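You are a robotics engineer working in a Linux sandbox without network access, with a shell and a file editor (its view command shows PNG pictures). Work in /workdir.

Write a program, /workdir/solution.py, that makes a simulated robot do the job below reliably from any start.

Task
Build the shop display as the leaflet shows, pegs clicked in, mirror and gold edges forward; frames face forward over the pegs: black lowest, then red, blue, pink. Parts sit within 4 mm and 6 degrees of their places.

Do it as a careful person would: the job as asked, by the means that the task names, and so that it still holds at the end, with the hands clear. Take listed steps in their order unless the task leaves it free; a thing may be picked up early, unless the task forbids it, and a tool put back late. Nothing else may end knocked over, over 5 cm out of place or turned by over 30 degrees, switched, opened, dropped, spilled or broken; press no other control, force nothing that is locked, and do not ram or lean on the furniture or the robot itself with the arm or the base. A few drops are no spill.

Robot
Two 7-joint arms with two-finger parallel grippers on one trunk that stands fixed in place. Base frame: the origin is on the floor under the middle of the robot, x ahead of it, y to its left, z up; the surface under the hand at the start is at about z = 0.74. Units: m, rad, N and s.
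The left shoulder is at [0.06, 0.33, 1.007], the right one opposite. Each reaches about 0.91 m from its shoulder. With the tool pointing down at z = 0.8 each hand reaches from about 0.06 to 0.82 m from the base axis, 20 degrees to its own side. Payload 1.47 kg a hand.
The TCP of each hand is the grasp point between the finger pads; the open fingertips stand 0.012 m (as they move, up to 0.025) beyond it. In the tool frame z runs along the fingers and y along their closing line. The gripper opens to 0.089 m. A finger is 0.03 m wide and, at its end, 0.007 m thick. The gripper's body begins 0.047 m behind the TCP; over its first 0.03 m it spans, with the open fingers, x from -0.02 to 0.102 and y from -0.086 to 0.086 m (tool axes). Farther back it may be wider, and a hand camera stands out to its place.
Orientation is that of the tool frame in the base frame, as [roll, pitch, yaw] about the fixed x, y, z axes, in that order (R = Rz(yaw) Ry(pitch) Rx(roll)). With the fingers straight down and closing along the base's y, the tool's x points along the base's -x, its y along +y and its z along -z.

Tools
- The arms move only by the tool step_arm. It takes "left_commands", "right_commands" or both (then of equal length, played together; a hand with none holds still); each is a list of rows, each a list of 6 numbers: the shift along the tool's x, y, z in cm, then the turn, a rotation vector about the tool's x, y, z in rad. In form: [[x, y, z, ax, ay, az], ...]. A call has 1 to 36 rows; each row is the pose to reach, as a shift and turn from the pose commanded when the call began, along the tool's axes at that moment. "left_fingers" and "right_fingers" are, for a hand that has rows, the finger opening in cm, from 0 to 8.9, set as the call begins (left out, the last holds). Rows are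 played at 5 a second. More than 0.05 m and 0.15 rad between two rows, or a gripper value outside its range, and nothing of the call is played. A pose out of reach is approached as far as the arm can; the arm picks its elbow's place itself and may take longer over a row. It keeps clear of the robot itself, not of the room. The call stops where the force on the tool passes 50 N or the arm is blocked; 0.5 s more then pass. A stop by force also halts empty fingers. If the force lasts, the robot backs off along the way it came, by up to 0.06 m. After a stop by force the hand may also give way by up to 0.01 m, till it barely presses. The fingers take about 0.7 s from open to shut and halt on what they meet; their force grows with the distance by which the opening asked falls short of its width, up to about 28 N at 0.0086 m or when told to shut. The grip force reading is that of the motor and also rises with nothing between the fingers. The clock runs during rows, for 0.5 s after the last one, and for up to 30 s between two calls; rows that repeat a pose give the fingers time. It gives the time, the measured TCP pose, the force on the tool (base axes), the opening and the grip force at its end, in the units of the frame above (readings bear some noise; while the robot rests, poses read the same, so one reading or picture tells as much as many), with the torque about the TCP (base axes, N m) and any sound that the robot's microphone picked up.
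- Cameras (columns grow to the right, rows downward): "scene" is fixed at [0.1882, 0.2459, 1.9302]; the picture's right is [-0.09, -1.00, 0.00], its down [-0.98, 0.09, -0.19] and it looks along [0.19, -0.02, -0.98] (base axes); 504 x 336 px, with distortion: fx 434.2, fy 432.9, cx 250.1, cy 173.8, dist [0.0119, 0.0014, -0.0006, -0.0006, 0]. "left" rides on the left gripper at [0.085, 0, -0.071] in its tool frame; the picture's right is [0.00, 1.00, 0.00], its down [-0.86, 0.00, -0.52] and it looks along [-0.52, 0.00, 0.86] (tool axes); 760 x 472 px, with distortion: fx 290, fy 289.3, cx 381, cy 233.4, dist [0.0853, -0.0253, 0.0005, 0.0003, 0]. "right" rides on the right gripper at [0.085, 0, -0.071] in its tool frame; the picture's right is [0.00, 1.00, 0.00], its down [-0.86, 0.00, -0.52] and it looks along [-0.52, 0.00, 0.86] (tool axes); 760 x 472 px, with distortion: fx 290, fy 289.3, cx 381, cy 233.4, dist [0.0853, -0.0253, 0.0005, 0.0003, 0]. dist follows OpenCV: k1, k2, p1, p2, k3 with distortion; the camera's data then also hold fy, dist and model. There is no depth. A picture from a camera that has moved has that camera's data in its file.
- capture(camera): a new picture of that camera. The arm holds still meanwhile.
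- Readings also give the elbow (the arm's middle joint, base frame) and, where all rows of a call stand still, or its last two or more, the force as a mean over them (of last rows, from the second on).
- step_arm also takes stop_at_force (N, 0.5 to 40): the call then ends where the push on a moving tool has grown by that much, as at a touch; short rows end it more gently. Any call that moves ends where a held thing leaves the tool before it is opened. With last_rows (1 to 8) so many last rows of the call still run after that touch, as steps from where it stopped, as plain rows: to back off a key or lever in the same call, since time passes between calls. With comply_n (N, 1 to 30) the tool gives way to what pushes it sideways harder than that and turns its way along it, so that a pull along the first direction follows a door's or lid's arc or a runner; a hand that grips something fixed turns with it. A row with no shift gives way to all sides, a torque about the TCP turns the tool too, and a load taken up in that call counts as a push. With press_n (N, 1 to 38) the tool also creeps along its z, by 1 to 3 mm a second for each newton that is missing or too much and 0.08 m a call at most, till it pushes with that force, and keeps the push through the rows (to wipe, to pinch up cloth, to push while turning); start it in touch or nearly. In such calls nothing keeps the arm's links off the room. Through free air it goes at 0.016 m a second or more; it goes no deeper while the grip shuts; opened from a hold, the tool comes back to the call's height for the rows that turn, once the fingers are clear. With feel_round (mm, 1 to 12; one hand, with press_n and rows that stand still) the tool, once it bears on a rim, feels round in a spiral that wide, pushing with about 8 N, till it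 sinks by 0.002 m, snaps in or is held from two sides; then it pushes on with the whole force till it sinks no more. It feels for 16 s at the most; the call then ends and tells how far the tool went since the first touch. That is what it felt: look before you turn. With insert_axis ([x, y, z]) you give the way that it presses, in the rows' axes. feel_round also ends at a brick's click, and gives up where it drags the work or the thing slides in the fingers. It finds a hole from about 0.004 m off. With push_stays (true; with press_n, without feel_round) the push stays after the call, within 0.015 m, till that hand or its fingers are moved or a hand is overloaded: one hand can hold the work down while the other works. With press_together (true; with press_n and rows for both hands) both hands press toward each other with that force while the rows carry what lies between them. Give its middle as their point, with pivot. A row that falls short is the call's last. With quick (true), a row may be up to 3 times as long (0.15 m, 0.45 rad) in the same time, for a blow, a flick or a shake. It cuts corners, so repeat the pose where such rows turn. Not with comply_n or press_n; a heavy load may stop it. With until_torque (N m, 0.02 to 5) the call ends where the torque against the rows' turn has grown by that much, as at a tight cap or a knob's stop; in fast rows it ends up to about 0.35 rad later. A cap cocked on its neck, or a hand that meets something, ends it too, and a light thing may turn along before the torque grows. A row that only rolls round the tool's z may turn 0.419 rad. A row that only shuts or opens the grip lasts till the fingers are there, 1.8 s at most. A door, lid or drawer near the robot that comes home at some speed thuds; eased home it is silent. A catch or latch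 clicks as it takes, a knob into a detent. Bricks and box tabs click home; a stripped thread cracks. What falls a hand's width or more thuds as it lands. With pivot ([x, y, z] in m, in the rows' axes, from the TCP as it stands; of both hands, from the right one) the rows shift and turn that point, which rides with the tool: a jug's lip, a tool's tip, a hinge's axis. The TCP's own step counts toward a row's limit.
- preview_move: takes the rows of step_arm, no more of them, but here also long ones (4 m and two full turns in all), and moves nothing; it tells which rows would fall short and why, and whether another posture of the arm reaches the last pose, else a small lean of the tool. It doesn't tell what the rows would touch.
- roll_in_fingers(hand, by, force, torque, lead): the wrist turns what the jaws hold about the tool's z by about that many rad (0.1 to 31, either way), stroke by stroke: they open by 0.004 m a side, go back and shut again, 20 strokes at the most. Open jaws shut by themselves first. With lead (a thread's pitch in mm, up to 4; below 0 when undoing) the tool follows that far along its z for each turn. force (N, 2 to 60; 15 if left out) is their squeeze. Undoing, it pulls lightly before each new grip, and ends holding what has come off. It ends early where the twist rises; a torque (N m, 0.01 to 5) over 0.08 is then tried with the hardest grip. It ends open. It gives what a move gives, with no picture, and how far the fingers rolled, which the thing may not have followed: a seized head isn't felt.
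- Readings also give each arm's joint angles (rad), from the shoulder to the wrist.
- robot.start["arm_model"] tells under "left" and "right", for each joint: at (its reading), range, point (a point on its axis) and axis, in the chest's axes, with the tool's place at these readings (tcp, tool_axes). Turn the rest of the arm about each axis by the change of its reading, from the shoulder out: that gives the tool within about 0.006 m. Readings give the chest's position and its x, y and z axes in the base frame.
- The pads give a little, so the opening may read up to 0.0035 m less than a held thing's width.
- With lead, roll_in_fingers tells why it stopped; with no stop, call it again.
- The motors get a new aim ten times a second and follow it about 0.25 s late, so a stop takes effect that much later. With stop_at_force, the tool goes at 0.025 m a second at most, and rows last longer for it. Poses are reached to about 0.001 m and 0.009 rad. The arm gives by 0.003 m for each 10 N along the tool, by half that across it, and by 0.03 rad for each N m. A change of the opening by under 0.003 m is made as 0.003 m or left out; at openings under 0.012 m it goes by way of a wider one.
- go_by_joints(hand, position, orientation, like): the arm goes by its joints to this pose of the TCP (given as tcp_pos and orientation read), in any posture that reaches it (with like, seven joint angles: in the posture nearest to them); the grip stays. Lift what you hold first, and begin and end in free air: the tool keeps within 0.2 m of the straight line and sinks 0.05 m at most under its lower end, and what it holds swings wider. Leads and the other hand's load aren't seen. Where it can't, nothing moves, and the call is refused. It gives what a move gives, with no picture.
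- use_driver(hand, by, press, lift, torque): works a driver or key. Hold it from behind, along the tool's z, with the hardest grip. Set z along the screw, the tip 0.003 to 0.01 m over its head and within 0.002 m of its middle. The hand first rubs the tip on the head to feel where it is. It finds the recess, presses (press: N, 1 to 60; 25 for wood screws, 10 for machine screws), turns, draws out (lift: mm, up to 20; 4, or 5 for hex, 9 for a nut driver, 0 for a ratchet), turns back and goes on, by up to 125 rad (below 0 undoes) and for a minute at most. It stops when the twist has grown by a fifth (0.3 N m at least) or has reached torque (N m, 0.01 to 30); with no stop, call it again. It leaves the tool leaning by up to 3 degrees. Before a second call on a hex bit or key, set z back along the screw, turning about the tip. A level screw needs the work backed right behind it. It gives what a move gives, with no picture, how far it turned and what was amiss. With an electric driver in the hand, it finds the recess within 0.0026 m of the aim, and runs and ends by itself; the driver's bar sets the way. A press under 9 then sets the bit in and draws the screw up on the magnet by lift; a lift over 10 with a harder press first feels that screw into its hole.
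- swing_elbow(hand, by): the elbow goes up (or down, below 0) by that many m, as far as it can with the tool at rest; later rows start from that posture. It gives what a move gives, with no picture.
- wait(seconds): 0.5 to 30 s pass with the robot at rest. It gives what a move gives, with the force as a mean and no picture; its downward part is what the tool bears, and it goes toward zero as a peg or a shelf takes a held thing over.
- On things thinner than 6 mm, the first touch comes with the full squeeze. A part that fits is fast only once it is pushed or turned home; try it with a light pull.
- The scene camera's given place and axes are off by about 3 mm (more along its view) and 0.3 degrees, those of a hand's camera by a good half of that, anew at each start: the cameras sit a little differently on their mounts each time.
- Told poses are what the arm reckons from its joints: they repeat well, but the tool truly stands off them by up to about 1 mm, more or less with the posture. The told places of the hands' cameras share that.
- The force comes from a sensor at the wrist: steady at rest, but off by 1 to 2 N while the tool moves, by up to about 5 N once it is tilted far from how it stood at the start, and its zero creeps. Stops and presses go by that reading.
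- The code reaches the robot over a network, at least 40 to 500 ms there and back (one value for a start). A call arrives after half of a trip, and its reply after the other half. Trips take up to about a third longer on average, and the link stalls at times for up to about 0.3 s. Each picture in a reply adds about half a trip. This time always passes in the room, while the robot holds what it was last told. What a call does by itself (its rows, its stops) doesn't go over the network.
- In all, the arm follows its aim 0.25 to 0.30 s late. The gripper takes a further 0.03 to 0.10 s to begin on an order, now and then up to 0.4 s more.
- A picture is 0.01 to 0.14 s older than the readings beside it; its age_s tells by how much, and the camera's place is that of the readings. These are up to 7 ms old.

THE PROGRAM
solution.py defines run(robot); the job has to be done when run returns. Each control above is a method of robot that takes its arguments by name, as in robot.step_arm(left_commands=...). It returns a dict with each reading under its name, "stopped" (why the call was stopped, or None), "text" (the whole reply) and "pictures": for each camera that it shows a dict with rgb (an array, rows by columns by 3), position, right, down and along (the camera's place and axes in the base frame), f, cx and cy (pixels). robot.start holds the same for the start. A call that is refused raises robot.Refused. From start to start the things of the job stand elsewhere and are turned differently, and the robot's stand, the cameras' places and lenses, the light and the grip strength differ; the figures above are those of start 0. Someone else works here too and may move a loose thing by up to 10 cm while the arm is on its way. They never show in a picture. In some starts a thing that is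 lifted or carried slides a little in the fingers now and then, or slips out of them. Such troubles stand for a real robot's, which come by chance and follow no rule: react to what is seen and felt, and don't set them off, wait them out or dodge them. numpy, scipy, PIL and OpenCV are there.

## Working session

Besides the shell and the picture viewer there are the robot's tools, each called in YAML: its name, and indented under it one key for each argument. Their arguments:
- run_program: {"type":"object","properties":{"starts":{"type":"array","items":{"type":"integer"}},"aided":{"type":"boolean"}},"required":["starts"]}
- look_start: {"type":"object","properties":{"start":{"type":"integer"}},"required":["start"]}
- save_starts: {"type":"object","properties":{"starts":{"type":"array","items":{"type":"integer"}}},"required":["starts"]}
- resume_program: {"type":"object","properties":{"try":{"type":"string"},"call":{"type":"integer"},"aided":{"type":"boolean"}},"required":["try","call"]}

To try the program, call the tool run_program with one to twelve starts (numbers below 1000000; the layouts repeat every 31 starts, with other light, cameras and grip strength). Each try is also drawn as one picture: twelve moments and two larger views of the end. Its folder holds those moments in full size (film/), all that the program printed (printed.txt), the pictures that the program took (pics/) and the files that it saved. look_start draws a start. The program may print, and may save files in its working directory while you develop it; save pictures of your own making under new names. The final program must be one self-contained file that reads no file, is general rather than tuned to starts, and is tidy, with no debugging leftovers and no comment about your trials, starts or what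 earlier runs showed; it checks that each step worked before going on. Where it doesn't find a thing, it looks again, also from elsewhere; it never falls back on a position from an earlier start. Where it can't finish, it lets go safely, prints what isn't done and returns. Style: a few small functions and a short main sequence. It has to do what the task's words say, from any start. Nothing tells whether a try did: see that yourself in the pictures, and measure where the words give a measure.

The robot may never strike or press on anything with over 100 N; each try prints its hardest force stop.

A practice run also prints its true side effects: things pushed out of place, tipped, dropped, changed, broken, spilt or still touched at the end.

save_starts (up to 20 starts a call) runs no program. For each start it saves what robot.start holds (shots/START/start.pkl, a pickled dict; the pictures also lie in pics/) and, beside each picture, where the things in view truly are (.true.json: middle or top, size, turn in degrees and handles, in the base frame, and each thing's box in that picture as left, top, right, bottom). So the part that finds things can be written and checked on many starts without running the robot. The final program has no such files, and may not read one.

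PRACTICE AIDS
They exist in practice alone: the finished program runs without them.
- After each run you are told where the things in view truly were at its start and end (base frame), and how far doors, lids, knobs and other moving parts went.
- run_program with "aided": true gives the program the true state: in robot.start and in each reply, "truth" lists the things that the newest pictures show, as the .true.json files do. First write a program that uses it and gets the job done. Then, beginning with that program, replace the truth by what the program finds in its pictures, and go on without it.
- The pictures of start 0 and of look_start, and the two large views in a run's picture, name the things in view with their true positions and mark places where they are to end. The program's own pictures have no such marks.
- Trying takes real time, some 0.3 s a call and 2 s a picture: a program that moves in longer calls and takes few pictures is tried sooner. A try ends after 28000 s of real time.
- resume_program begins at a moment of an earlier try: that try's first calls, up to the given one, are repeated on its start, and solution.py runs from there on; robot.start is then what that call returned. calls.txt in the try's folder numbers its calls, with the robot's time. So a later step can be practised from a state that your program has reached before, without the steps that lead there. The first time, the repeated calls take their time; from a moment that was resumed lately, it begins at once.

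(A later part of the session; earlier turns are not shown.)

```bash
cd /workdir; cat src/c_arms.py
```

```text
# ---------------------------------------------------------------- the arms

CURVE = np.array([[math.comb(5, k) * t ** k * (1 - t) ** (5 - k) for k in range(6)] for t in np.linspace(0, 1, 49)])


class Trouble(Exception):
    """A step has not worked."""


class NoWay(Trouble):
    """A hand can't get to a pose."""


class Chain:
    """The joints of one arm: where they put the tool, and which angles reach a pose."""
    EASY = np.array([1.1, -0.3, -0.7, 2.0, 0, 1.3, 0])
    PULL = np.array([0, 0.15, 0.08, 0, 0.05, 0, 0])

    def __init__(self, model, chest):
        self.zero = np.array(model['at'])
        self.points, self.axes = place(chest, np.array(model['point'])), unit(model['axis'] @ chest[:3, :3].T)
        self.tool = chest @ pose(model['tcp'], turn_of(np.transpose(model['tool_axes'])))
        self.low, self.high = np.transpose(model['range']) + [[0.15], [-0.15]]
        self.low[3], self.low[6], self.high[6] = 0.5, self.low[6] + 0.07, self.high[6] - 0.07
        self.twists = np.zeros((7, 1, 4, 4))
        self.twists[:, 0, :3] = np.dstack([np.cross(np.eye(3), self.axes[:, None]), np.cross(self.points, self.axes)])

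    def forward(self, joints):
        """The tool's pose, and a point and the axis of each joint."""
        angles = (joints - self.zero).T[..., None, None]
        turns = np.eye(4) + np.sin(angles) * self.twists + (1 - np.cos(angles)) * (self.twists @ self.twists)
        frames = np.stack(list(itertools.accumulate(turns, np.matmul)), 1)
        points, axes = (np.einsum('njab,jb->nja', frames[..., :3, :3], v) for v in (self.points, self.axes))
        return frames[:, -1] @ self.tool, points + frames[..., :3, 3], axes

    def solve(self, tools, near=None):
        """Angles with the elbow up, and whether they reach each pose with room left in all joints."""
        joints = np.broadcast_to(self.EASY if near is None else near, (len(tools), 7)).copy()
        for stage in range(24):
            now, points, axes = self.forward(joints)
            errors = np.c_[(tools - now)[:, :3, 3], 0.3 * (tools - now)[:, :3, 2]]
            slopes = np.dstack([np.cross(axes, now[:, None, :3, 3] - points), 0.3 * np.cross(axes, now[:, None, :3, 2])])
            drift = self.PULL * (self.EASY - joints) * (near is None and stage < 16)
            left = errors[..., None] - slopes.swapaxes(1, 2) @ drift[..., None]
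            steps = (slopes @ np.linalg.solve(slopes.swapaxes(1, 2) @ slopes + 4e-4 * np.eye(6), left))[..., 0] + drift
            steps /= np.maximum(1, np.abs(steps).max(1, keepdims=True) / 0.5)
            joints = np.clip(joints + steps, self.low, self.high)
        roll = np.arctan2((np.cross(now[:, :3, 0], tools[:, :3, 0]) * axes[:, 6]).sum(1), (now * tools)[:, :3, 0].sum(1))
        joints[:, 6] = (joints[:, 6] + roll + math.pi) % (2 * math.pi) - math.pi
        return joints, (length(errors) < 1.5 * MM) & (np.abs(joints[:, 6]) < self.high[6])

    def track(self, joints, tools):
        """The angles that the robot gets to along a path, as it turns its joints by the least amounts."""
        trail = []
        for tool in tools:
            for _ in range(3):
                (now,), (points,), (axes,) = self.forward(joints[None])
                slopes = np.c_[np.cross(axes, now[:3, 3] - points), axes]
                error = np.r_[(tool - now)[:3, 3], turn_of(tool @ inverse(now))]
                joints = joints + slopes @ np.linalg.solve(slopes.T @ slopes + 1e-5 * np.eye(6), error)
            trail.append(joints)
        return np.array(trail)

    def overrun(self, trail, tools):
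        """How much the joints fail these poses, and come nearer to the ends of their ranges than is safe or than at first."""
        beyond, missed = np.maximum(self.low - trail, trail - self.high) - 0.05, offset(self.forward(trail)[0], tools)[0] - MM
        return np.maximum(0, beyond - np.maximum(0, beyond[0] + 0.02)).max() + np.maximum(0, missed).sum()

    def links(self, joints, first=1):
        """Cubes along the arm from the elbow to the gripper, or from the upper arm on."""
        tools, points, _ = self.forward(joints)
        forearm = np.linspace(points[:, 3], points[:, 4], 5)
        centres = np.stack([points[:, [1, 3]].mean(1), *forearm, place(tools, -0.25 * Z), place(tools, -0.19 * Z)], 1)
        cubes = np.tile(joined(box('white', half, half, half) for half in (60, 65, 60, 55, 50, 52, 45, 40)), (len(joints), 1))
        cubes['pose'][..., :3, 3] = centres
        return cubes[:, first:]


def strain(joints, bend=0.5):
    """A cost for a nearly stretched arm, and for a wrist that is less bent than this or near the end of its turn."""
    return np.maximum(0, np.c_[1 - joints[:, 3], bend - joints[:, 5], np.abs(joints[:, 6]) - 2.5]) @ (4, 3 * bend, 3)


def straight(start, end, step):
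    turn = turn_of(inverse(start) @ end)
    count = math.ceil(max(length((end - start)[:3, 3]) / step, length(turn) / min(0.12, 4 * step), 1))
    shares = np.linspace(0, 1, count + 1)[1:, None]
    return pose(shares * (end - start)[:3, 3]) @ start @ pose(turn=shares * turn)


def offset(a, b, point=np.zeros(3)):
    """How far a point of a body lies apart in two poses, and the angle between them."""
    return length(place(a, point) - place(b, point)), length(turn_of(inverse(a) @ b))


class Arm:
    """One arm with its gripper and camera. Rows count from the commanded pose, which is kept as its aim."""
    GIVE = np.array([0.2, 0.2, 0.45]) * MM  # For each newton along the tool's axes.

    def __init__(self, robot, side):
        self.robot, self.side, self.sign = robot, side, 1 if side == 'left' else -1
        start, picture = robot.start, robot.start['pictures'][side]
        self.chain = Chain(start['arm_model'][side], pose_of(*start['chest axes'], start['chest position']))
        self.read(start)
        self.aim, self.idle, self.gains, self.held, self.grip, self.clicks = self.pose, self.load, np.ones(3), None, None, 0
        self.mount = inverse(self.pose) @ pose_of(*(picture[key] for key in ('right', 'down', 'along', 'position')))

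    def read(self, reply):
        at, angles, joints, self.width, force, moment = (reply[f'{self.side}_{name}'] for name in (
            'tcp_pos', 'orientation', 'joint angles', 'gripper_width', 'force', 'moment'))
        self.pose = pose(at, Rotation.from_euler('xyz', angles).as_rotvec())
        self.joints, self.load = np.array(joints), np.array([force, moment])

    def rest(self):
        """Where the hand waits: out of the way or, with a load, high over the bench. Its wrist turns no more than need be."""
        tool = pointing_down(0.45, 0.36 * self.sign, 1.2) if self.held else pointing_down(0.3, 0.62 * self.sign, 1.12)
        return self.chain.forward(np.c_[self.chain.solve(tool[None])[0][:, :6], np.clip(self.joints[6], -2.4, 2.4)])[0][0]

    def parked(self):
        return offset(self.aim, self.rest())[0] < 0.02

    def hand(self):
        """The gripper and what it holds, in the tool frame."""
        load = [moved(self.held.kind.shape.boxes, self.grip)] if self.held else []
        return joined([gripper(self.width), *load])

    def bodies(self, joints):
        return np.hstack([moved(self.hand(), self.chain.forward(joints)[0]), self.chain.links(joints)])

    def boxes(self):
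        return joined([moved(self.hand(), self.pose), self.chain.links(self.joints[None], 0)[0]])

    def astray(self):
        """How far the arm has worked itself from the posture that its moves are planned with; too far from 1 on."""
        elbows = self.chain.forward(np.r_[self.chain.solve(self.aim[None])[0], [self.joints]])[1][:, 3]
        return max(length(elbows[0] - elbows[1]) / 0.13, np.abs(self.joints[[0, 2]]).max() - 1.2)

    def straighten(self, obstacles):
        """Goes back to the planned posture with the hand where it is, if there is room for that."""
        (joints,), (reached,) = self.chain.solve(self.aim[None])
        if reached and clearance(self.bodies(np.linspace(self.joints, joints, 12)), obstacles, 0.07).min() > 0.06:
            angles = Rotation.from_matrix(self.aim[:3, :3]).as_euler('xyz').tolist()
            with contextlib.suppress(self.robot.Refused):
                self.heed(self.robot.go_by_joints(hand=self.side, position=self.aim[:3, 3].tolist(), orientation=angles, like=joints.tolist()))
                self.settle()

    def play(self, poses, opening=None, **options):
        """Goes through the poses, and tells whether it was stopped short."""
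        if opening is not None:
            options[f'{self.side}_fingers'] = 100 * np.clip(opening, 0, 0.089)
        for rows in np.array_split(poses, math.ceil(len(poses) / 36)):
            steps = inverse(self.aim) @ rows
            options[f'{self.side}_commands'] = np.c_[100 * steps[:, :3, 3], turn_of(steps)].tolist()
            try:
                reply = self.robot.step_arm(**options)
            except self.robot.Refused as refusal:
                raise NoWay(f'the {self.side} arm refused: {refusal}') from None
            self.read(reply)
            stopped, nearest = reply['stopped'] or 'out of reach' in reply['text'], rows[offset(rows, self.pose)[0].argmin()]
            on_line = pose((self.pose - nearest)[:3, 3]) @ nearest
            self.aim = on_line if "row's line" in reply['text'] else self.pose if stopped else rows[-1]
            self.heed(reply)
            if stopped:
                return True
        return False

    def heed(self, reply):
        """Counts clicks and keeps up with the held thing. Raises Trouble if that has slipped out."""
        self.clicks += 'snap' in reply['text']
        self.read(self.robot.wait(seconds=1) if 'left the tool' in reply['text'] else reply)
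        if self.held:
            thing, thing.pose = self.held, self.pose @ self.grip
            if self.width < 1.5 * MM:
                self.held, thing.fallen, thing.lost, thing.pose = None, True, True, lowered(thing)
                self.set_fingers(0.03)
                raise Trouble(f'the {thing.kind.name} slipped out of the fingers')

    def settle(self):
        """In free air: takes the load as idle, and the measured pose as the aim where the two have come apart."""
        apart, angle = offset(self.pose, self.aim)
        self.idle = self.load
        self.aim = self.pose if angle > 0.012 else pose((self.pose - self.aim)[:3, 3] * (apart > 2 * MM)) @ self.aim

    def through(self, goals, step):
        return np.concatenate([straight(a, b, step) for a, b in zip([self.aim, *goals], goals)])

    def shift(self, by, step=0.015):
        self.play(self.through([pose(by) @ self.aim], step))

    def creep(self, goals, step, force):
        """Goes slowly from goal to goal, counting from the measured pose, and tells whether it has met that force."""
        return self.play(self.through(goals @ inverse(self.pose) @ self.aim, step), stop_at_force=force)

    def follow(self, path, opening):
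        """Goes along a route and tells whether it got to the end. If it didn't, it goes back a little the way it came."""
        path = np.r_[self.through(path[:1], 0.04), path[1:]]
        trail, stopped = np.r_[[self.aim], path], self.play(path, opening)
        if stopped:
            done = sum(offset(trail, self.pose) * np.array([[1], [0.3]])).argmin()
            self.play(self.through(trail[max(done - 1, 0)::-1][:4], 0.045))
        self.settle()
        return not stopped

    def set_fingers(self, opening):
        self.play(np.array([self.aim] * 2), opening)

    def bear(self, force, rounds):
        """Presses down with a force, and with none sideways, until that is reached, something clicks or gives way."""
        clicks, axes, start = self.clicks, self.aim[:3, :3], self.pose
        for _ in range(rounds):
            excess = (self.load - self.idle)[0] - force * Z
            if length(excess) > 1.5 + 0.1 * force and self.clicks == clicks and offset(self.pose, start)[0] < 4 * MM:
                self.shift(axes @ (self.GIVE * (excess @ axes)), 0.003)

    def feel_round(self, force):
        """Presses down and feels round for the opening."""
        if not self.play(np.array([self.aim] * 5), press_n=force, feel_round=3, insert_axis=(-self.aim[2, :3]).tolist()):
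            self.bear(2, 2)
            self.aim = self.pose

    def route(self, goal, obstacles):
        """Poses along a curve to the goal that keeps clear of the obstacles and within the joints' ranges, or None.

        Ever higher arches are tried first. Then the best of them is bent at random, with less and less room demanded.
        """
        if np.less(offset(self.aim, goal), (0.005, 0.03)).all():
            return goal[None]
        last, reached = self.chain.solve(goal[None])
        ends, ends_at = np.r_[[self.joints], last], np.array([self.aim, goal])
        guides, near, room = ends_at[[0, 0, 1, 1]], ends[[0, 0, 1, 1]], clearance(self.bodies(ends), obstacles)[:, None] - 2 * MM

        def lack(joints, ease):
            path = self.chain.forward(joints)[0]
            away = np.array([sum(offset(path, end) * np.array([[1], [0.1]])) for end in ends_at])
            wanted = np.minimum(0.02 * ease, (room + 0.15 * ease * away).min(0))
            wayward = np.r_[min(0.2, *ends_at[:, 0, 3] - 0.02) - path[:, 0, 3], path[:, 2, 3] - max(1.33, *ends_at[:, 2, 3] + 0.02)]
            return np.maximum(0, np.r_[wanted - clearance(self.bodies(joints), obstacles), wayward]).sum(), away.min(0)

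        heights = guides[:, 2, 3] - guides[:, 2, 3].min()
        arches = [np.outer(np.maximum(0, rise - heights), Z) for rise in (0, 0.03, 0.06, 0.1, 0.15, 0.2, 0.27)]
        least, best, checks = math.inf, None, 0
        for ease in np.linspace(1, 0.3, 150) if reached[0] else ():
            shifts = arches.pop(0) if arches else best + RANDOM.normal(size=(4, 3)) * 0.05 * (RANDOM.random((4, 1)) < 0.6)
            bends = np.c_[self.chain.solve(pose(np.clip(shifts, -0.2, 0.3)) @ guides, near)[0][:, :6], near[:, 6]]
            joints = CURVE @ np.r_[ends[:1], np.clip(bends, near - 1.2, near + 1.2), ends[1:]]
            short, away = lack(joints, ease)
            if not short and checks < 25:
                path, checks = np.r_[self.paced(joints, away), goal[None]], checks + 1
                real = self.chain.track(self.joints, path)
                short = lack(real, 0.6 * ease)[0] + self.chain.overrun(real, path)
                if not short:
                    return path
            if short / ease < least:
                least, best = short / ease, shifts
        return None

    def paced(self, joints, away):
        """Poses along a path, as far apart as rows may be, but closer near its ends."""
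        path = self.chain.forward(joints)[0]
        rows = (offset(path[:-1], path[1:]) / np.array([[0.044], [0.13]])).max(0)
        rows = np.r_[0, np.cumsum(rows * (1 + 1.5 * np.exp(-away[1:] / 0.03)))]
        marks = np.linspace(0, rows[-1], math.ceil(rows[-1]) + 2)[1:]
        return self.chain.forward(np.transpose([np.interp(marks, rows, angles) for angles in joints.T]))[0]

    def picture(self):
        return self.robot.capture(camera=self.side)['pictures'][self.side]

    def view(self, picture, tool, in_the_way=()):
        return View(picture, tool @ self.mount, joined([moved(gripper(self.width)[:-1], tool), *in_the_way]), self.gains)

    def calibrate(self, pictures):
        """Takes the camera's colours from the green top and its true mount from the open fingers."""
        self.gains = colour_gains(pictures)
        self.mount = calibrated(self.mount, [View(picture, self.mount, joined([]), self.gains) for picture in pictures], self.width)


def raised(where, height):
    return pose(height * Z) @ where


def lowered(thing):
    """The pose of a thing if it went straight down to the bench."""
    return raised(thing.pose, TABLE - corners(thing.boxes())[..., 2].min())


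def pointing_down(x, y, z, outward=0):
    return pose((x, y, z), -outward * Y) @ pose(turn=math.pi * X)


def random_turns(count, lean):
    """Turns of a tool that points down, rolled anyhow and leaning by up to about so much."""
    leans = np.clip(RANDOM.normal(size=(count, 3)) * (0.53, 0.53, 0), -1, 1) * lean
    return pose(turn=leans) @ pose(turn=np.outer(RANDOM.uniform(0, 2 * math.pi, count), Z)) @ pointing_down(0, 0, 0)
```

```bash
cd /workdir; cat src/d_parts.py; cat dev/build.sh; cat dev/trace.py
```

```text
# ---------------------------------------------------------------- how each part is held and where it goes

GRASP = np.dtype([('tool', float, (4, 4)), ('entry', float, (4, 4)), ('at', float, 3), ('width', float), ('opening', float),
                  ('cost', float), ('taking', BOX, 15), ('leaving', BOX, 15), ('made_up', bool)])
RELEASE = 7 * MM


def swept_hand(width, opening):
    """The room that the gripper needs to go from one opening to the other."""
    hand = joined([gripper(opening), gripper(width)[:2]])
    hand['half'][6:-2] += 2 * MM
    return hand


def pinches(at, across, down, width, depth, cost=0, tilts=(0, 22, -22, 45, -45, 62, -62), lean=(0, 0, 0), spare=12, aside=0):
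    """Grasps about a point of a part (mm, degrees): the pads close across it and reach so deep beyond it.

    Each tilt turns the tool about its closing line. With a lean, the fingers come round the part askew, and
    the part turns to them as they close. They open so much wider than the part, and stand so far aside along it.
    """
    at, width, depth, opening = np.multiply(at, MM), width * MM, depth * MM, min(width + spare, 88) * MM
    grasps = []
    for tilt, side in itertools.product(np.radians(tilts), (1, -1)):
        sin, cos, back = abs(math.sin(tilt)) + 1e-9, math.cos(tilt), np.cross(across, down) * (1 if tilt >= 0 else -1)
        along, edge = cos * down - sin * back, cos * back + sin * down
        corner = at + depth * down + back * (min(depth * cos / sin, 0.03 * cos) - min(depth * sin / cos, 0.03 * sin)) / 2
        corner += aside * MM * np.cross(across, down)
        tool = pose_of(np.cross(side * across, along), side * across, along, corner - 0.015 * edge - tip_of(width) * along)
        entry = turn_about(at, np.radians(lean)) @ tool
        grasps.append((tool, entry, at, width, opening, cost + tilt ** 2 + length(np.radians(lean)) * 5,
                       moved(swept_hand(width, opening), entry), moved(swept_hand(width, width + RELEASE), tool), False))
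    return np.array(grasps, GRASP)


def panel_grasps():
    faces = [pinches(at, X, -Z, 5, depth, cost) for at, depth, cost in (
        ((0, 20, 78), 22, 0), ((0, 20, 80), 12, 0.5), ((0, 64, 100), 20, 1), ((0, -14, 54), 14, 1.5))]
    edges = [pinches(at, across, way * X, width, 1.3, cost, (0, 25, -25, 45, -45)) for way in (1, -1)
             for at, across, width, cost in (((0, -36, 33.5), Z, 67, 1), ((0, 100, 140), Y, 22, 4), ((0, -86, 19.5), Z, 39, 5))]
    return faces + edges


def shelf_grasps():
    deep = [pinches((x, 0, 2.5), Y, way * Z, 48, 9, abs(x) / 50, spare=14) for way in (1, -1) for x in (0, 28, -28, 68, -68)]
    flat = [pinches((x, 0, 2.5), Y, way * Z, 48, 1.3, 2 + abs(x) / 50, (0, 25, -25, 45, -45)) for way in (1, -1) for x in (0, 45, -45)]
    leaning = [pinches((0, 0, 2.5), Y, way * Z, 48, 6, 0.5, (0, 22, -22), (lean, 0, 0), 16) for way in (1, -1) for lean in (10, -10)]
    faces = [pinches((x, -14 * way, 2.5), Z, way * Y, 5, 10, 3, (0, 45, -45)) for way in (1, -1) for x in (0, 55, -55)]
    return deep + flat + leaning + faces


def peg_grasps():
    sides = (X, Y, unit(X + Y), unit(X - Y))
    upright = [pinches((0, 0, 15), across, -Z, 13, depth, cost, (0,)) for across in sides for depth, cost in ((7.5, 0), (5.5, 1))]
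    by_stem = [pinches((0, 0, -6.4), X, -Y, 13, 5.2, 0, (0,)), *(pinches((0, 0, 5), across, Z, 13, 3.6, 1, (0,)) for across in sides)]
    lying = [pinches((0, 0, 11), across, -Y, width, 5.2, cost, (0, 25, -25, 45, -45, 60, -60), (0, lean, 0), 16)
             for across, width, cost in ((X, 13, 0), (Z, 21, 1)) for lean in (0, 22, -22)]
    askew = [(X, 13, lean, 16 + abs(lean) / 8) for lean in range(-60, 61, 12)] + [(Z, 21, lean, 14) for lean in (0, 11, -11, 22, -22)]
    in_a_gap = [pinches((0, 0, 11), across, -Y, width, 5.2, 2 + abs(aside) / 10, (0, 14, -14, 26, -26), (0, lean, 0), spare, aside)
                for across, width, lean, spare in askew for aside in (0, 4, -4, 8, -8)]
    return upright + by_stem + lying + in_a_gap


def mirror_grasps():
    faces = [pinches((x, 0, 88), Y, -Z, 4, 14, abs(x) / 60) for x in (0, 40, -40)]
    ends = [pinches((72 * way, 0, 70), Y, -way * X, 4, 12, 2, (0, 22, -22, 40, -40)) for way in (1, -1)]
    rim = [(x, z, down) for x in (0, 40, -40, 72, -72) for z, down in ((93, -Z), (7, Z))]
    rim += [(83 * way, z, -way * X) for way in (1, -1) for z in (18, 50, 82)]
    shallow = [pinches((x, 0, z), Y, down, 4, 9, 4) for x, z, down in rim]
    tab = [pinches((0, -way, 117), X, way * Y, 60, depth, 6 - depth, (0,)) for way in (1, -1) for depth in (4, 2.1, 1.4, 0.7)]
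    far = [pinches((0, -2 * way, 108.4), X, way * Y, 60, 3, 7, (25, -25, 40, -40)) for way in (1, -1)]
    return faces + ends + shallow + tab + far


def sign_grasps(long, thick, high):
    faces = [pinches((x * long, 0, high - below), Y, -Z, thick, depth, abs(x) + cost)
             for x in (0, 0.3, -0.3) for below, depth, cost in ((10, high - 24, 0), (4, 3, 1.5))]
    leaning = [pinches((x * long, 0, high - 12), Y, -Z, thick, 8, abs(x), (0, 30, -30), (lean, 0, 0), 14 + 0.35 * abs(lean))
               for x in (0, 0.3, -0.3) for lean in (25, -25, 45, -45) if thick > 10]
    edges = [pinches((x * long, 0, high / 2), Z, way * Y, high, thick / 2 - 1.2, 1 + abs(x), (0, 25, -25, 45, -45))
             for x in (0, 0.3, -0.3) for way in (1, -1)]
    return faces + leaning + edges + [pinches((0.3 * way * long, 0, 8), Y, Z, thick, 6, 2, (0, 45, -45)) for way in (1, -1)]


def unyielding(grasps):
    """The same leaning grasps for a part that stays askew between the pads."""
    grasps['tool'], grasps['leaving'] = grasps['entry'], grasps['taking']
    return grasps


def frame_grasps():
    top = [pinches((x, y, 30), Y, -Z, width, depth, cost, spare=10)
           for x, y, width, depth, cost in ((32, 5.5, 19, 16, 0.3), (0, 7, 24, 8, 1), (-36, 9.5, 28, 14, 1))]
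    end = [pinches((x, 4, 24), Y, -Z, width, 10, cost, tilts, spare=11)
           for x, width, cost, tilts in ((54, 15.5, -1, (-35, -50, -65)), (64, 13.5, -0.5, (-62, -68, -75)))]
    leaning = [pinches((x, y, 28), Y, -Z, width, 8, 1, (0, 30, -30), (lean, 0, 0), 12 + 0.35 * abs(lean))
               for x, y, width in ((36, 5, 18), (-36, 9.5, 28)) for lean in (25, -25, 45, -45)]
    leaning += [pinches((x, -2.5, 23.3), Z, Y, 45.7, 4, 2, (0, 25, -25, 45, -45), (20, 0, 0)) for x in (34.4, -34.4)]
    flat = [pinches((x, y, 23.3), Z, way * Y, 45.7, depth, 2, (0, 25, -25, 45, -45))
            for x in (34.4, -34.4) for way, y, depth in ((-1, -3, 0.6), (1, -2.5, 5))]
    foot = [pinches((x, -2, 5), Y, Z, 5, 6, 2, (0, 25, -25), (lean, 0, 0), 16) for x in (28, -28) for lean in (0, -25)]
    return top + end + [unyielding(grasps) for grasps in leaning] + flat + foot


def varied(grasps, shape):
    """These grasps shifted, tilted and leant at random, as far as the open fingers still come round the part."""
    count, tip = len(grasps), 0.018 * Z
    slides, leans = (RANDOM.normal(size=(count, 6)) * RANDOM.random((count, 1)) * spread
                     for spread in ((0.1 * shape.size, 0, MM, 0, 0.3, 0), (0, 2 * MM, 0, 0.15, 0, 0.15)))
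    slide, lean = (pose(tip + steps[:, :3], steps[:, 3:]) @ pose(-tip) for steps in (slides, leans))
    for name, boxes, motion in (('entry', 'taking', slide @ lean), ('tool', 'leaving', slide)):
        grasps[boxes]['pose'] = (grasps[name] @ motion @ inverse(grasps[name]))[:, None] @ grasps[boxes]['pose']
        grasps[name] = grasps[name] @ motion
    grasps['cost'], grasps['made_up'] = grasps['cost'] + 10 * length(leans[:, 3:]), True
    pads = np.array([box('black', 10, width / 2 / MM, tip_of(width) / MM - np.array([15, 2.5])) for width in grasps['width']])
    pads['pose'] = grasps['tool'][:, None] @ pads['pose']
    return grasps[(clearance(pads, shape.boxes) < 0) & (clearance(grasps['taking'][:, :-2], shape.boxes) > 1.5 * MM)]


@dataclass(eq=False)
class Kind:
    """A sort of thing: its shape, how it can lie, how it is held, and how it goes into its seat."""
    name: str
    shape: Shape
    lies: tuple = ((0, 0, 0),)  # The turns (degrees) in which it rests on the bench; it is put aside in the first.
    twins: tuple = ((0, 0, 0),)  # The turns that leave it as it is.
    grasps: list = ()
    depth: float = 0  # How far it sinks into or over what takes it (mm).
    sidestep: float = 0  # How far in front of its seat it comes down (mm).
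    drop: float = 0  # How far above its seat it is let go, for want of room for the fingers (mm).
    blank: tuple = ()  # Spans along x and z of a patch of its face that has print only when it is upside down (mm).
    push: float = 12  # The force to feel it home with; none for what is only set down.
    wobble: float = 0.008  # How much it may stand askew between the pads.

    def __post_init__(self):
        turns = pose(turn=np.radians(self.lies))
        self.resting = pose(np.outer(TABLE - place(turns, self.shape.corners)[..., 2].min(1), Z)) @ turns
        self.twins = np.array([turn_about(self.shape.centre, turn) for turn in np.radians(self.twins)])
        self.face = np.eye(3)[np.ptp(self.shape.corners, axis=0).argmin()]
        self.hull = box('grey', *np.c_[self.shape.corners.min(0), self.shape.corners.max(0)] / MM)
        grasps = np.concatenate([np.zeros(0, GRASP), *self.grasps])
        self.grasps = grasps[clearance(grasps['taking'][:, :-2], self.shape.boxes) > 2 * MM] if len(grasps) else grasps

    def nearest_rest(self, where):
        return np.argmax(self.resting[:, 2, :3] @ where[2, :3])


FLAT, TWO_SIDED = ((90, 0, 0), (-90, 0, 0)), ((0, 0, 0), (0, 0, 180))
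FRAME_LIES = [(turn, 0, 0) for turn in (0, 90, -75, -110, -147)]
KINDS = {kind.name: kind for kind in (
    Kind('plinth', PLINTH),
    Kind('side panel', PANEL, ((0, 90, 0), (0, -90, 0)), grasps=panel_grasps(), depth=12),
    Kind('shelf', SHELF, grasps=shelf_grasps(), depth=5, sidestep=4),
    Kind('peg', PEG, (FLAT[0], (180, 0, 0)), [(0, 0, turn) for turn in range(0, 360, 30)], peg_grasps(), depth=5, push=5),
    Kind('mirror', MIRROR, FLAT, grasps=mirror_grasps(), depth=34),
    Kind('header', HEADER, ((0, 0, 0), *FLAT), TWO_SIDED, sign_grasps(150, 12, 40), depth=12, blank=((-31, -25), (13, 27)), push=8),
    Kind('name plate', PLATE, FLAT, TWO_SIDED, sign_grasps(100, 4, 34), depth=6, drop=4, blank=((-38, 38), (12, 16)), push=8),
    *(Kind(f'{paint} frame', shape, FRAME_LIES, grasps=frame_grasps(), depth=16, push=0, wobble=0.08)
      for paint, shape in FRAMES.items()))}


@dataclass(eq=False)
class Thing:
    kind: Kind
    pose: np.ndarray
    lost: bool = False
    fallen: bool = False
    missing: bool = False

    def __post_init__(self):
        self.origin, self.shunned, self.remedies = self.pose, np.zeros((2, len(self.kind.grasps))), []

    def boxes(self):
        return moved(self.kind.shape.boxes, self.pose)

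    def centre(self):
        return place(self.pose, self.kind.shape.centre)

    def on_rails(self):
        return self.kind.shape is SHELF and not self.fallen


@dataclass(eq=False)
class Seat:
    """A place in the display, in the plinth's frame, with the seats that bear it and the thing that is in it."""
    kind: Kind
    at: np.ndarray
    on: list
    thing: Thing = None
    clicked: bool = True

    def __post_init__(self):
        self.shunned = np.zeros((2, len(self.kind.grasps)))
        self.leeway = 1 if self.kind.push else 0.8  # The misfit that passes; it grows a little with each check.


def leaflet_seats():
    """The plinth's seat and then all others in the order of the leaflet."""
    def seat(name, at, *on):
        return Seat(KINDS[name], pose(np.multiply(at, MM)), list(on))

    plinth = seat('plinth', (0, 0, 0))
    panels = [seat('side panel', (x, 9, 8), plinth) for x in (78, -78)]
    shelves = [seat('shelf', (0, 50 * k - 77, 42 + 28 * k), *panels) for k in range(4)]
    pegs = [seat('peg', (0, 50 * k - 88, 42 + 28 * k), shelves[k]) for k in range(4)]
    mirror = seat('mirror', (0, 109, 124), *panels)
    signs = [seat('header', (0, 109, 224), mirror), seat('name plate', (0, -116, 10), plinth)]
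    frames = [seat(f'{paint} frame', (0, 50 * k - 86.3, 47 + 28 * k), shelves[k], pegs[k]) for k, paint in enumerate(FRAMES)]
    return [plinth, *panels, *shelves, *pegs, mirror, *signs, *frames]
#!/bin/bash
# build.sh [limit]  -> dev build ; build.sh final -> final build
cd /workdir
if [ "$1" = final ]; then cat src/*.py > solution.py; else
{ cat src/*.py; echo; echo "_LIMIT, _ONLY, _DROPS = ${1:-2500}, [$2], [$3]"; echo "_WRAP = '$(cat dev/wrap.txt)'"; cat dev/trace.py; } > solution.py; fi
python -m py_compile solution.py && wc -l solution.py


# ================================================================ DEV TRACE (not part of the final program)
import pickle, time, traceback
_T = dict(call=0, clock=0.0, depth=0, truth=[], vis=0, cpu=time.process_time())
_LOG, _EV = open('log.txt', 'w', buffering=1), open('events.pkl', 'wb')
def _f(v, k=1000, d=1): return '(' + ' '.join(f'{x * k:.{d}f}' for x in np.ravel(v)) + ')'
def _log(s): _LOG.write(f"{_T['clock']:6.0f} #{_T['call']:<4d}" + ' ' * _T['depth'] + s + '\n')
_NAMES = {'plinth': 'plinth', 'side panel': 'side panel', 'shelf': 'shelf', 'peg': 'peg', 'mirror': 'mirror panel', 'header': 'header', 'name plate': 'name plate'}
def _truth(thing):
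    key = 'frame' if 'frame' in thing.kind.name else _NAMES.get(thing.kind.name)
    c = [t for t in _T['truth'] if key and key in t.get('name', '') and 'centre' in t]
    if not c or thing.pose is None: return ''
    mine = place(thing.pose, np.array([0, 2.5, 23.3]) * MM) if key == 'frame' else thing.centre()
    t = min(c, key=lambda t: length(mine - t['centre']))
    return f" | est-true {_f(mine - t['centre'])} yaw {t.get('yaw')} tilt {t.get('tilt')}"
def _where(T):
    return f"{_f(T[:3, 3], d=0)} yaw {math.degrees(math.atan2(T[1, 0], T[0, 0])):.1f} tilt {math.degrees(math.acos(np.clip(T[2, 2], -1, 1))):.1f}"
def _show(a):
    if isinstance(a, Thing): return a.kind.name + '@' + ('?' if a.pose is None else _f(a.centre(), d=0))
    if isinstance(a, Seat): return f'seat {a.kind.name} {_f(a.at[:3, 3], d=0)}'
    if isinstance(a, Arm): return a.side
    if isinstance(a, Kind): return a.name
    if isinstance(a, Hold): return f"{a.arm.side} grasp at{_f(a.grasp['at'], d=0)} z{_f(a.grasp['entry'][:3, 2], 1, 2)} x{_f(a.grasp['entry'][:3, 0], 1, 2)} w{a.grasp['width'] * 1000:.0f}" + ' lean' * bool(np.abs(a.grasp['entry'] - a.grasp['tool']).max() > 1e-6)
    if isinstance(a, Plan): return f'plan {a.cost:.1f} ' + ' > '.join(_show(h) for h in (a.first, a.second) if h) + ('' if a.spot is None else ' spot ' + _where(a.spot))
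    if isinstance(a, np.ndarray) and a.shape == (4, 4): return _where(a)
    if isinstance(a, (float, int, bool, np.bool_)): return f'{a:.3g}'
    return ''
def _state(bench): return [(t.kind.name, t.pose, t.lost, t.fallen, next((k for k, s in enumerate(bench.seats) if s.thing is t), None)) for t in bench.things]
def _wrap(name, owner=None):
    f = getattr(owner, name) if owner else globals()[name]
    def g(*a, **k):
        _log(name + ' ' + ' '.join(filter(None, map(_show, a)))); _T['depth'] += 1; t0 = time.process_time()
        if name in ('bring', 'prepare', 'seek', 'inspect'):
            b = a[0]; pickle.dump(dict(kind='state', name=name, call=_T['call'], things=_state(b), outline=b.outline, arms=[(x.aim, x.joints, x.width, x.mount, x.gains) for x in b.arms]), _EV)
        try:
            r = f(*a, **k)
            extra = ''
            if name == 'track': extra = _where(a[1].pose) + _truth(a[1])
            if name == 'track_held': extra = _where(a[1].held.pose) + _truth(a[1].held)
            if name == 'sits_right': extra = _where(a[2].pose) + _truth(a[2])
            if name in ('measure', 'search_round'): extra = f'{r.share:.2f} ' + _where(r.pose) + _truth(Thing(a[1].kind, r.pose))
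            if name == 'survey':
                for t in a[0].things: _log(f'  {t.kind.name} {_where(t.pose)} {"LOST" * bool(t.lost)}')
            if name in ('best_plan', 'choose_site', 'plan_aside'): extra = f'cpu {time.process_time() - t0:.1f}'
            if _show(r) or extra: _log('= ' + _show(r) + ' ' + extra)
            return r
        except Trouble as e:
            if not getattr(e, 'told', 0): _log('TROUBLE ' + str(e)); e.told = 1
            raise
        finally: _T['depth'] -= 1
    setattr(owner, name, g) if owner else globals().__setitem__(name, g)
for _n in _WRAP.split():
    if _n in globals(): _wrap(_n)
_wrap('straighten', Arm); _wrap('move', Bench); _wrap('feel_round', Arm); _wrap('bear', Arm); _wrap('park', Bench)
_misfit = misfit
def misfit(thing, where):
    r = _misfit(thing, where); k = offset(thing.pose, where @ thing.kind.twins, thing.kind.shape.centre)[1].argmin(); d = inverse(where) @ thing.pose @ inverse(thing.kind.twins[k])
    _log(f'misfit {r:.2f} {_f(place(d, thing.kind.shape.centre) - thing.kind.shape.centre)} {_f(turn_of(d), 57.3)}'); return r
_vinit = View.__init__
def _view(self, picture, *a): _vinit(self, picture, *a); self.file = picture.get('file')
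View.__init__ = _view
_shape_of, _SHAPES = shape_of, {}
def shape_of(*seats):
    r = _shape_of(*seats); _SHAPES[id(r)] = [next(k for k, s in enumerate(leaflet_seats()) if s.kind is seat.kind and np.allclose(s.at, seat.at)) for seat in seats]; return r
def _names(shape): return _SHAPES.get(id(shape)) or next((k.name for k in KINDS.values() if k.shape is shape), '')
def _vision(name):
    f = globals()[name]
    def g(shape, views, others, *a, **k):
        _T['vis'] += 1; t0 = time.process_time()
        try: r = f(shape, views, others, *a, **k)
        finally: _T['vis'] -= 1
        if not _T['vis']:
            s = a[0] if name == 'fit' else None if name == 'find' else a[0][0]
            _log(f'{name} share {r.share:.2f} of {r.expected}' + ('' if name == 'find' else f' moved {_f(place(r.pose, shape.centre) - place(s, shape.centre))} {_f(turn_of(r.pose @ inverse(s)), 57.3)}') + f' cpu {time.process_time() - t0:.1f}')
            pickle.dump(dict(kind=name, call=_T['call'], names=_names(shape), boxes=shape.boxes, views=[(v.file, v.camera, v.robot_boxes, v.gains) for v in views], others=others,
                             args=[vars(x) if isinstance(x, Play) else None if callable(x) else x for x in a], result=vars(r), truth=_T['truth']), _EV); _EV.flush()
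        return r
    globals()[name] = g
for _n in ('fit', 'refit', 'find'): _vision(_n)
class _Enough(BaseException): pass
class _Skip(Exception): pass
_fill, _attempt = fill, attempt
def attempt(step, bench, *a):
    if _T.get('seat', 0) >= 7 and step is bring: raise _Skip
    if _T.get('all', 0) >= 16: raise _Enough
    def counted(*a):
        try: step(*a)
        except Trouble as e:
            if not any(w in str(e) for w in ('not where it was', 'slipped', 'no room', 'get at the shelf')): _T['seat'] = _T.get('seat', 0) + 1; _T['all'] = _T.get('all', 0) + 1
            raise
    _attempt(counted, bench, *a)
def fill(bench, seat):
    _T['seat'] = 0; _T['index'] = bench.seats.index(seat); _T['bench'] = bench
    if _ONLY and _T['index'] not in _ONLY: return
    if all(s.thing or s.kind.shape is PEG for s in seat.on) and not (seat.kind.shape is PEG and _T.get('nopeg')):
        try: _fill(bench, seat)
        except (Trouble, _Skip) as e: print('GAVE UP', seat.kind.name); _log('GAVE UP ' + seat.kind.name); _T['nopeg'] = _T.get('nopeg') or seat.kind.shape is PEG
    _T['seat'] = 0
_follow, _DICE = Arm.follow, np.random.default_rng()
def _to_gap(arm, path):
    b, t, n = _T['bench'], arm.held, 1500
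    side = np.sign(place(inverse(b.plinth.pose), t.origin[:3, 3])[0])
    at = _DICE.uniform((0.108, -0.06, 0.04), (0.125, 0.08, 0.2), (n, 3)) * (side, 1, 1)
    if 'frame' in t.kind.name: at = _DICE.uniform((0.05, -0.06, 0.06), (0.125, 0.06, 0.25), (n, 3)) * (side, 1, 1)
    turn = pose(turn=np.outer(_DICE.normal(size=n) * 0.5, b.plinth.pose[:3, 1])) @ pose(turn=np.outer(_DICE.uniform(0, 6.3, n), Z)) @ pose(turn=turn_of(t.pose))
    P = pose(place(b.plinth.pose, at)) @ turn @ pose(-t.kind.shape.centre); tools = P @ inverse(arm.grip); q, ok = arm.chain.solve(tools)
    ok &= (clearance(arm.bodies(q), b.obstacles(arm)) > 0.008) & (np.abs(P[:, :3, 0] @ b.plinth.pose[:3, 1]) > 0.93)
    for k, in cheapest(np.where(ok, at[:, 2] + strain(q) / 50, np.inf), 4):
        r = arm.route(tools[k], b.obstacles(arm))
        if r is not None: return r
    return path[:max(2, int(len(path) * _DICE.uniform(0.1, 0.95)))]
def _dropping(arm, path, opening):
    if arm.held and arm.held.origin is not None and _T.get('index') in _DROPS and len(path) > 7 and arm.held.kind is leaflet_seats()[_T['index']].kind:
        _DROPS.remove(_T['index']); _follow(arm, _to_gap(arm, path), opening)
        _log('FORCED DROP ' + _where(arm.held.pose)); thing, arm.held = arm.held, None; arm.set_fingers(arm.width + 0.02); arm.robot.wait(seconds=1)
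        thing.fallen, thing.lost, thing.pose = True, True, lowered(thing); arm.set_fingers(0.03)
        raise Trouble(f'the {thing.kind.name} slipped out of the fingers')
    return _follow(arm, path, opening)
Arm.follow = _dropping
_inspect = inspect
def inspect(bench):
    if all(s.thing for s in bench.seats): _inspect(bench)
class _Robot:
    def __init__(self, robot): self._r = robot
    def __getattr__(self, name):
        f = getattr(self._r, name)
        if name in ('start', 'Refused'): return f
        def g(**k):
            if _T['clock'] > _LIMIT: raise _Enough
            r = f(**k); _T['call'] += 1; _T['clock'] = r.get('clock', _T['clock'])
            if name == 'capture':
                r['pictures'][k['camera']]['file'] = f"{_T['call']:03d}_{k['camera']}"; _T['truth'] = r.get('truth') or []; _log('picture ' + k['camera'])
            else:
                s = k.get('hand') or ('left' if 'left_commands' in k else 'right')
                opt = ' '.join(f'{a.split("_")[-1] if "fing" in a else a}={np.round(b, 1)}' for a, b in k.items() if 'commands' not in a and a not in ('insert_axis', 'hand', 'position', 'orientation', 'like'))
                heard = ' '.join(l for l in r['text'].split('\n') if "reach" in l or l.split(":")[0] not in r or l.startswith('stopped') and r['stopped'])
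                _log(f"{name[:4]} {s[0]} n={len(k.get(s + '_commands', ()))} {opt} -> {_f(r[s + '_tcp_pos'])} F{_f(r[s + '_force'], 1)}{' M' + _f(r[s + '_moment'], 1, 2) if r['stopped'] else ''}{' SNAP' * ('snap' in r['text'])} w{r[s + '_gripper_width'] * 1000:.1f} {heard[:230]}" + (' q' + _f(r[s + '_joint angles'], 1, 2) if len(k.get(s + '_commands', ())) > 6 and 'stop_at_force' not in k else ''))
            return r
        return g
_run = run
def run(robot):
    try: _run(_Robot(robot))
    except _Enough: print('time limit')
    except Exception: _log(traceback.format_exc()); print(traceback.format_exc()[-400:])
    print(f"clock {_T['clock']:.0f} calls {_T['call']} cpu {time.process_time() - _T['cpu']:.0f}")
```

```bash
cd /workdir; cat dev/rp.py; cat dev/fe.py; cat dev/wrap.txt; ls runs | tail -30
```

```text
# replay helpers for traced runs
import sys; sys.path.insert(0,'/workdir'); sys.path.insert(0,'/workdir/dev')
from dv import *; from geo import loadpic; from mont import mont; import pickle,re,time
S=load('h'); np.set_printoptions(precision=2,suppress=True,linewidth=170)
class Run:
    def __init__(r,name):
        r.dir='/workdir/runs/'+(name if 'start' in name else name.replace('_','_start')); r.ev=[]; f=open(r.dir+'/events.pkl','rb')
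        while True:
            try: r.ev.append(pickle.load(f))
            except Exception: break
        mine=[f'{int(m[1]):03d}_{m[2]}' for m in (re.match(r'\s*\d+ #(\d+)\s+picture (\w+)',l) for l in open(r.dir+'/log.txt')) if m]
        files=sorted((p[:-4] for p in glob.glob(r.dir+'/pics/*.png') if not p.split('/')[-1].startswith('000')),key=lambda p:int(p.split('/')[-1].split('_')[0]))
        r.files=dict(zip(mine,files)); r.cache={}; r.g={}; r.tint=True; r.first=next((e['call'] for e in r.ev if e['kind']=='find'),20)
    def view(r,v):
        key=(v[0],v[1].tobytes())
        if key not in r.cache: r.cache[key]=S.View(loadpic(r.files[v[0]]),v[1],v[2],r.gains(v))
        return r.cache[key]
    def gains(r,v):
        if np.ndim(v[3]): return v[3]
        if not r.tint: return v[3]*np.ones(3)
        side=v[0].split('_')[1]
        if side not in r.g: r.g[side]=S.colour_gains([loadpic(f) for k,f in r.files.items() if side in k and int(k.split('_')[0])<=r.first])
        return r.g[side]
    def at(r,call,kind=None): return [e for e in r.ev if e['call']==call and e['kind']!='state' and kind in (None,e['kind'])]
    def args(r,e): return shape(e['boxes']),[r.view(v) for v in e['views']],e['others'],*[S.Play(**a) if isinstance(a,dict) else a for a in e['args']]
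    def pic(r,call): return [f for k,f in r.files.items() if int(k.split('_')[0])==call][0]+'.png'
    def bench(r,call,name=None):
        e=[e for e in r.ev if e['kind']=='state' and e['call']<=call and name in (None,e['name'])][-1]; s=int(r.dir.split('start')[1])%31
        class R: start=pickle.load(open(f'/workdir/shots/{s}/start.pkl','rb'))
        B=S.Bench(R); B.outline=e['outline']; kinds={**S.KINDS,**{k.name:k for g in S.STOCK for k,_ in g}}
        for n,p,l,f,k in e['things']:
            B.things.append(S.Thing(kinds[n],p,l,f))
            if k is not None: B.seats[k].thing=B.things[-1]
        for a,(aim,q,w,m,g) in zip(B.arms,e['arms']): a.aim=a.pose=aim; a.joints=q; a.width=w; a.mount=m; a.gains=g*np.ones(3)
        return B
_shapes={}
def shape(boxes):
    for sh in [k.shape for k in S.KINDS.values()]:
        if sh.boxes.shape==boxes.shape and (sh.boxes['paint']==boxes['paint']).all() and np.abs(sh.boxes['pose']-boxes['pose']).max()<0.002: return sh
    if boxes.tobytes() not in _shapes: _shapes[boxes.tobytes()]=S.Shape(boxes)
    return _shapes[boxes.tobytes()]
def ov(v,items,others=None,sc=2,crop=True,pad=40):
    im=overlay(S,v,items,others,sc)[::-1,::-1]
    if crop:
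        px,d=v.project(np.concatenate([S.place(T,sh.corners) for sh,T in items])); px=px[d>0.02]
        if len(px):
            a=np.clip(px.min(0)-pad,0,[700,420]).astype(int)*sc; b=np.maximum(np.clip(px.max(0)+pad,0,[760,472]).astype(int)*sc,a+50); im=im[a[1]:b[1],a[0]:b[0]]
    return im.copy()
def show(r,calls,kinds=('refit','fit','find'),W=620,cols=3,out='view/a.png',pad=30):
    ims,labels=[],[]
    for c in calls:
        c,idx=(c if isinstance(c,tuple) else (c,None))
        for k,e in enumerate(r.at(c)):
            if e['kind'] in kinds and (idx is None or k==idx):
                sh,vs,others,*_=r.args(e)
                for v in vs[:3]:
                    im=ov(v,[(sh,e['result']['pose'])],others,3,True,pad); s=min(W/im.shape[1],W*0.65/im.shape[0])
                    ims.append(cv2.resize(im,None,fx=s,fy=s,interpolation=cv2.INTER_AREA if s<1 else cv2.INTER_CUBIC)); labels.append(f"{c}.{k} {e['result']['matched']/(e['result']['expected']+4):.2f}")
    mont(ims,min(cols,len(ims)),out,labels=labels)
if __name__=='__main__':
    show(Run(sys.argv[1]),[tuple(map(int,a.split('.'))) if '.' in a else int(a) for a in sys.argv[2:]])
from rp import *
import collections
F=sum((pickle.load(open(f,'rb')) for f in sorted(glob.glob('/workdir/dev/falls*.pkl'))),[]); runs={}
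def case(i):
    name,call,k,p=F[i]; r=runs.setdefault(name,None) or runs.__setitem__(name,Run(name)) or runs[name]
    B=r.bench(call,'bring'); t=B.things[k]; t.pose=S.untwisted(t.kind.shape,p); t.fallen=True; return B,t
if __name__=='__main__':
    st=collections.defaultdict(lambda:np.zeros(4,int)); bad=[]
    for i in range(len(F)):
        B,t=case(i); seat=next(s for s in B.seats if not s.thing)
        picks=S.pick_costs(B,t,B.boxes(t)); ok=np.isfinite(picks).any()
        tilt=np.degrees(np.arccos(min(1,(t.kind.resting[:,2,:3]@t.pose[2,:3]).max())))
        st[t.kind.name.split()[-1]]+=[1,ok,tilt<5,t.centre()[2]>0.79]
        if not ok: bad.append(i)
    for k,v in st.items(): print(k,'n, pickable, flat, high',v)
    pickle.dump(bad,open('/workdir/dev/bad.pk','wb'))
overview survey track track_held seek look_at best_plan choose_site close_on let_go take_hold take_over reach_in hand_over put_down seat_pose insert work_in find_hole search_round measure click_in sits_right confirm draw_display draw empty_hands set_aside unblock make_room prepare bring inspect drag lift_out dislodge030_start82
030_start88
031_start64
031_start69
031_start76
031_start88
032_start100
032_start104
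032_start107
032_start108
032_start109
032_start112
032_start115
032_start121
032_start93
032_start95
032_start96
032_start97
034_start125
034_start127
034_start129
034_start132
034_start134
034_start136
034_start140
034_start142
034_start144
034_start150
034_start151
034_start153
```

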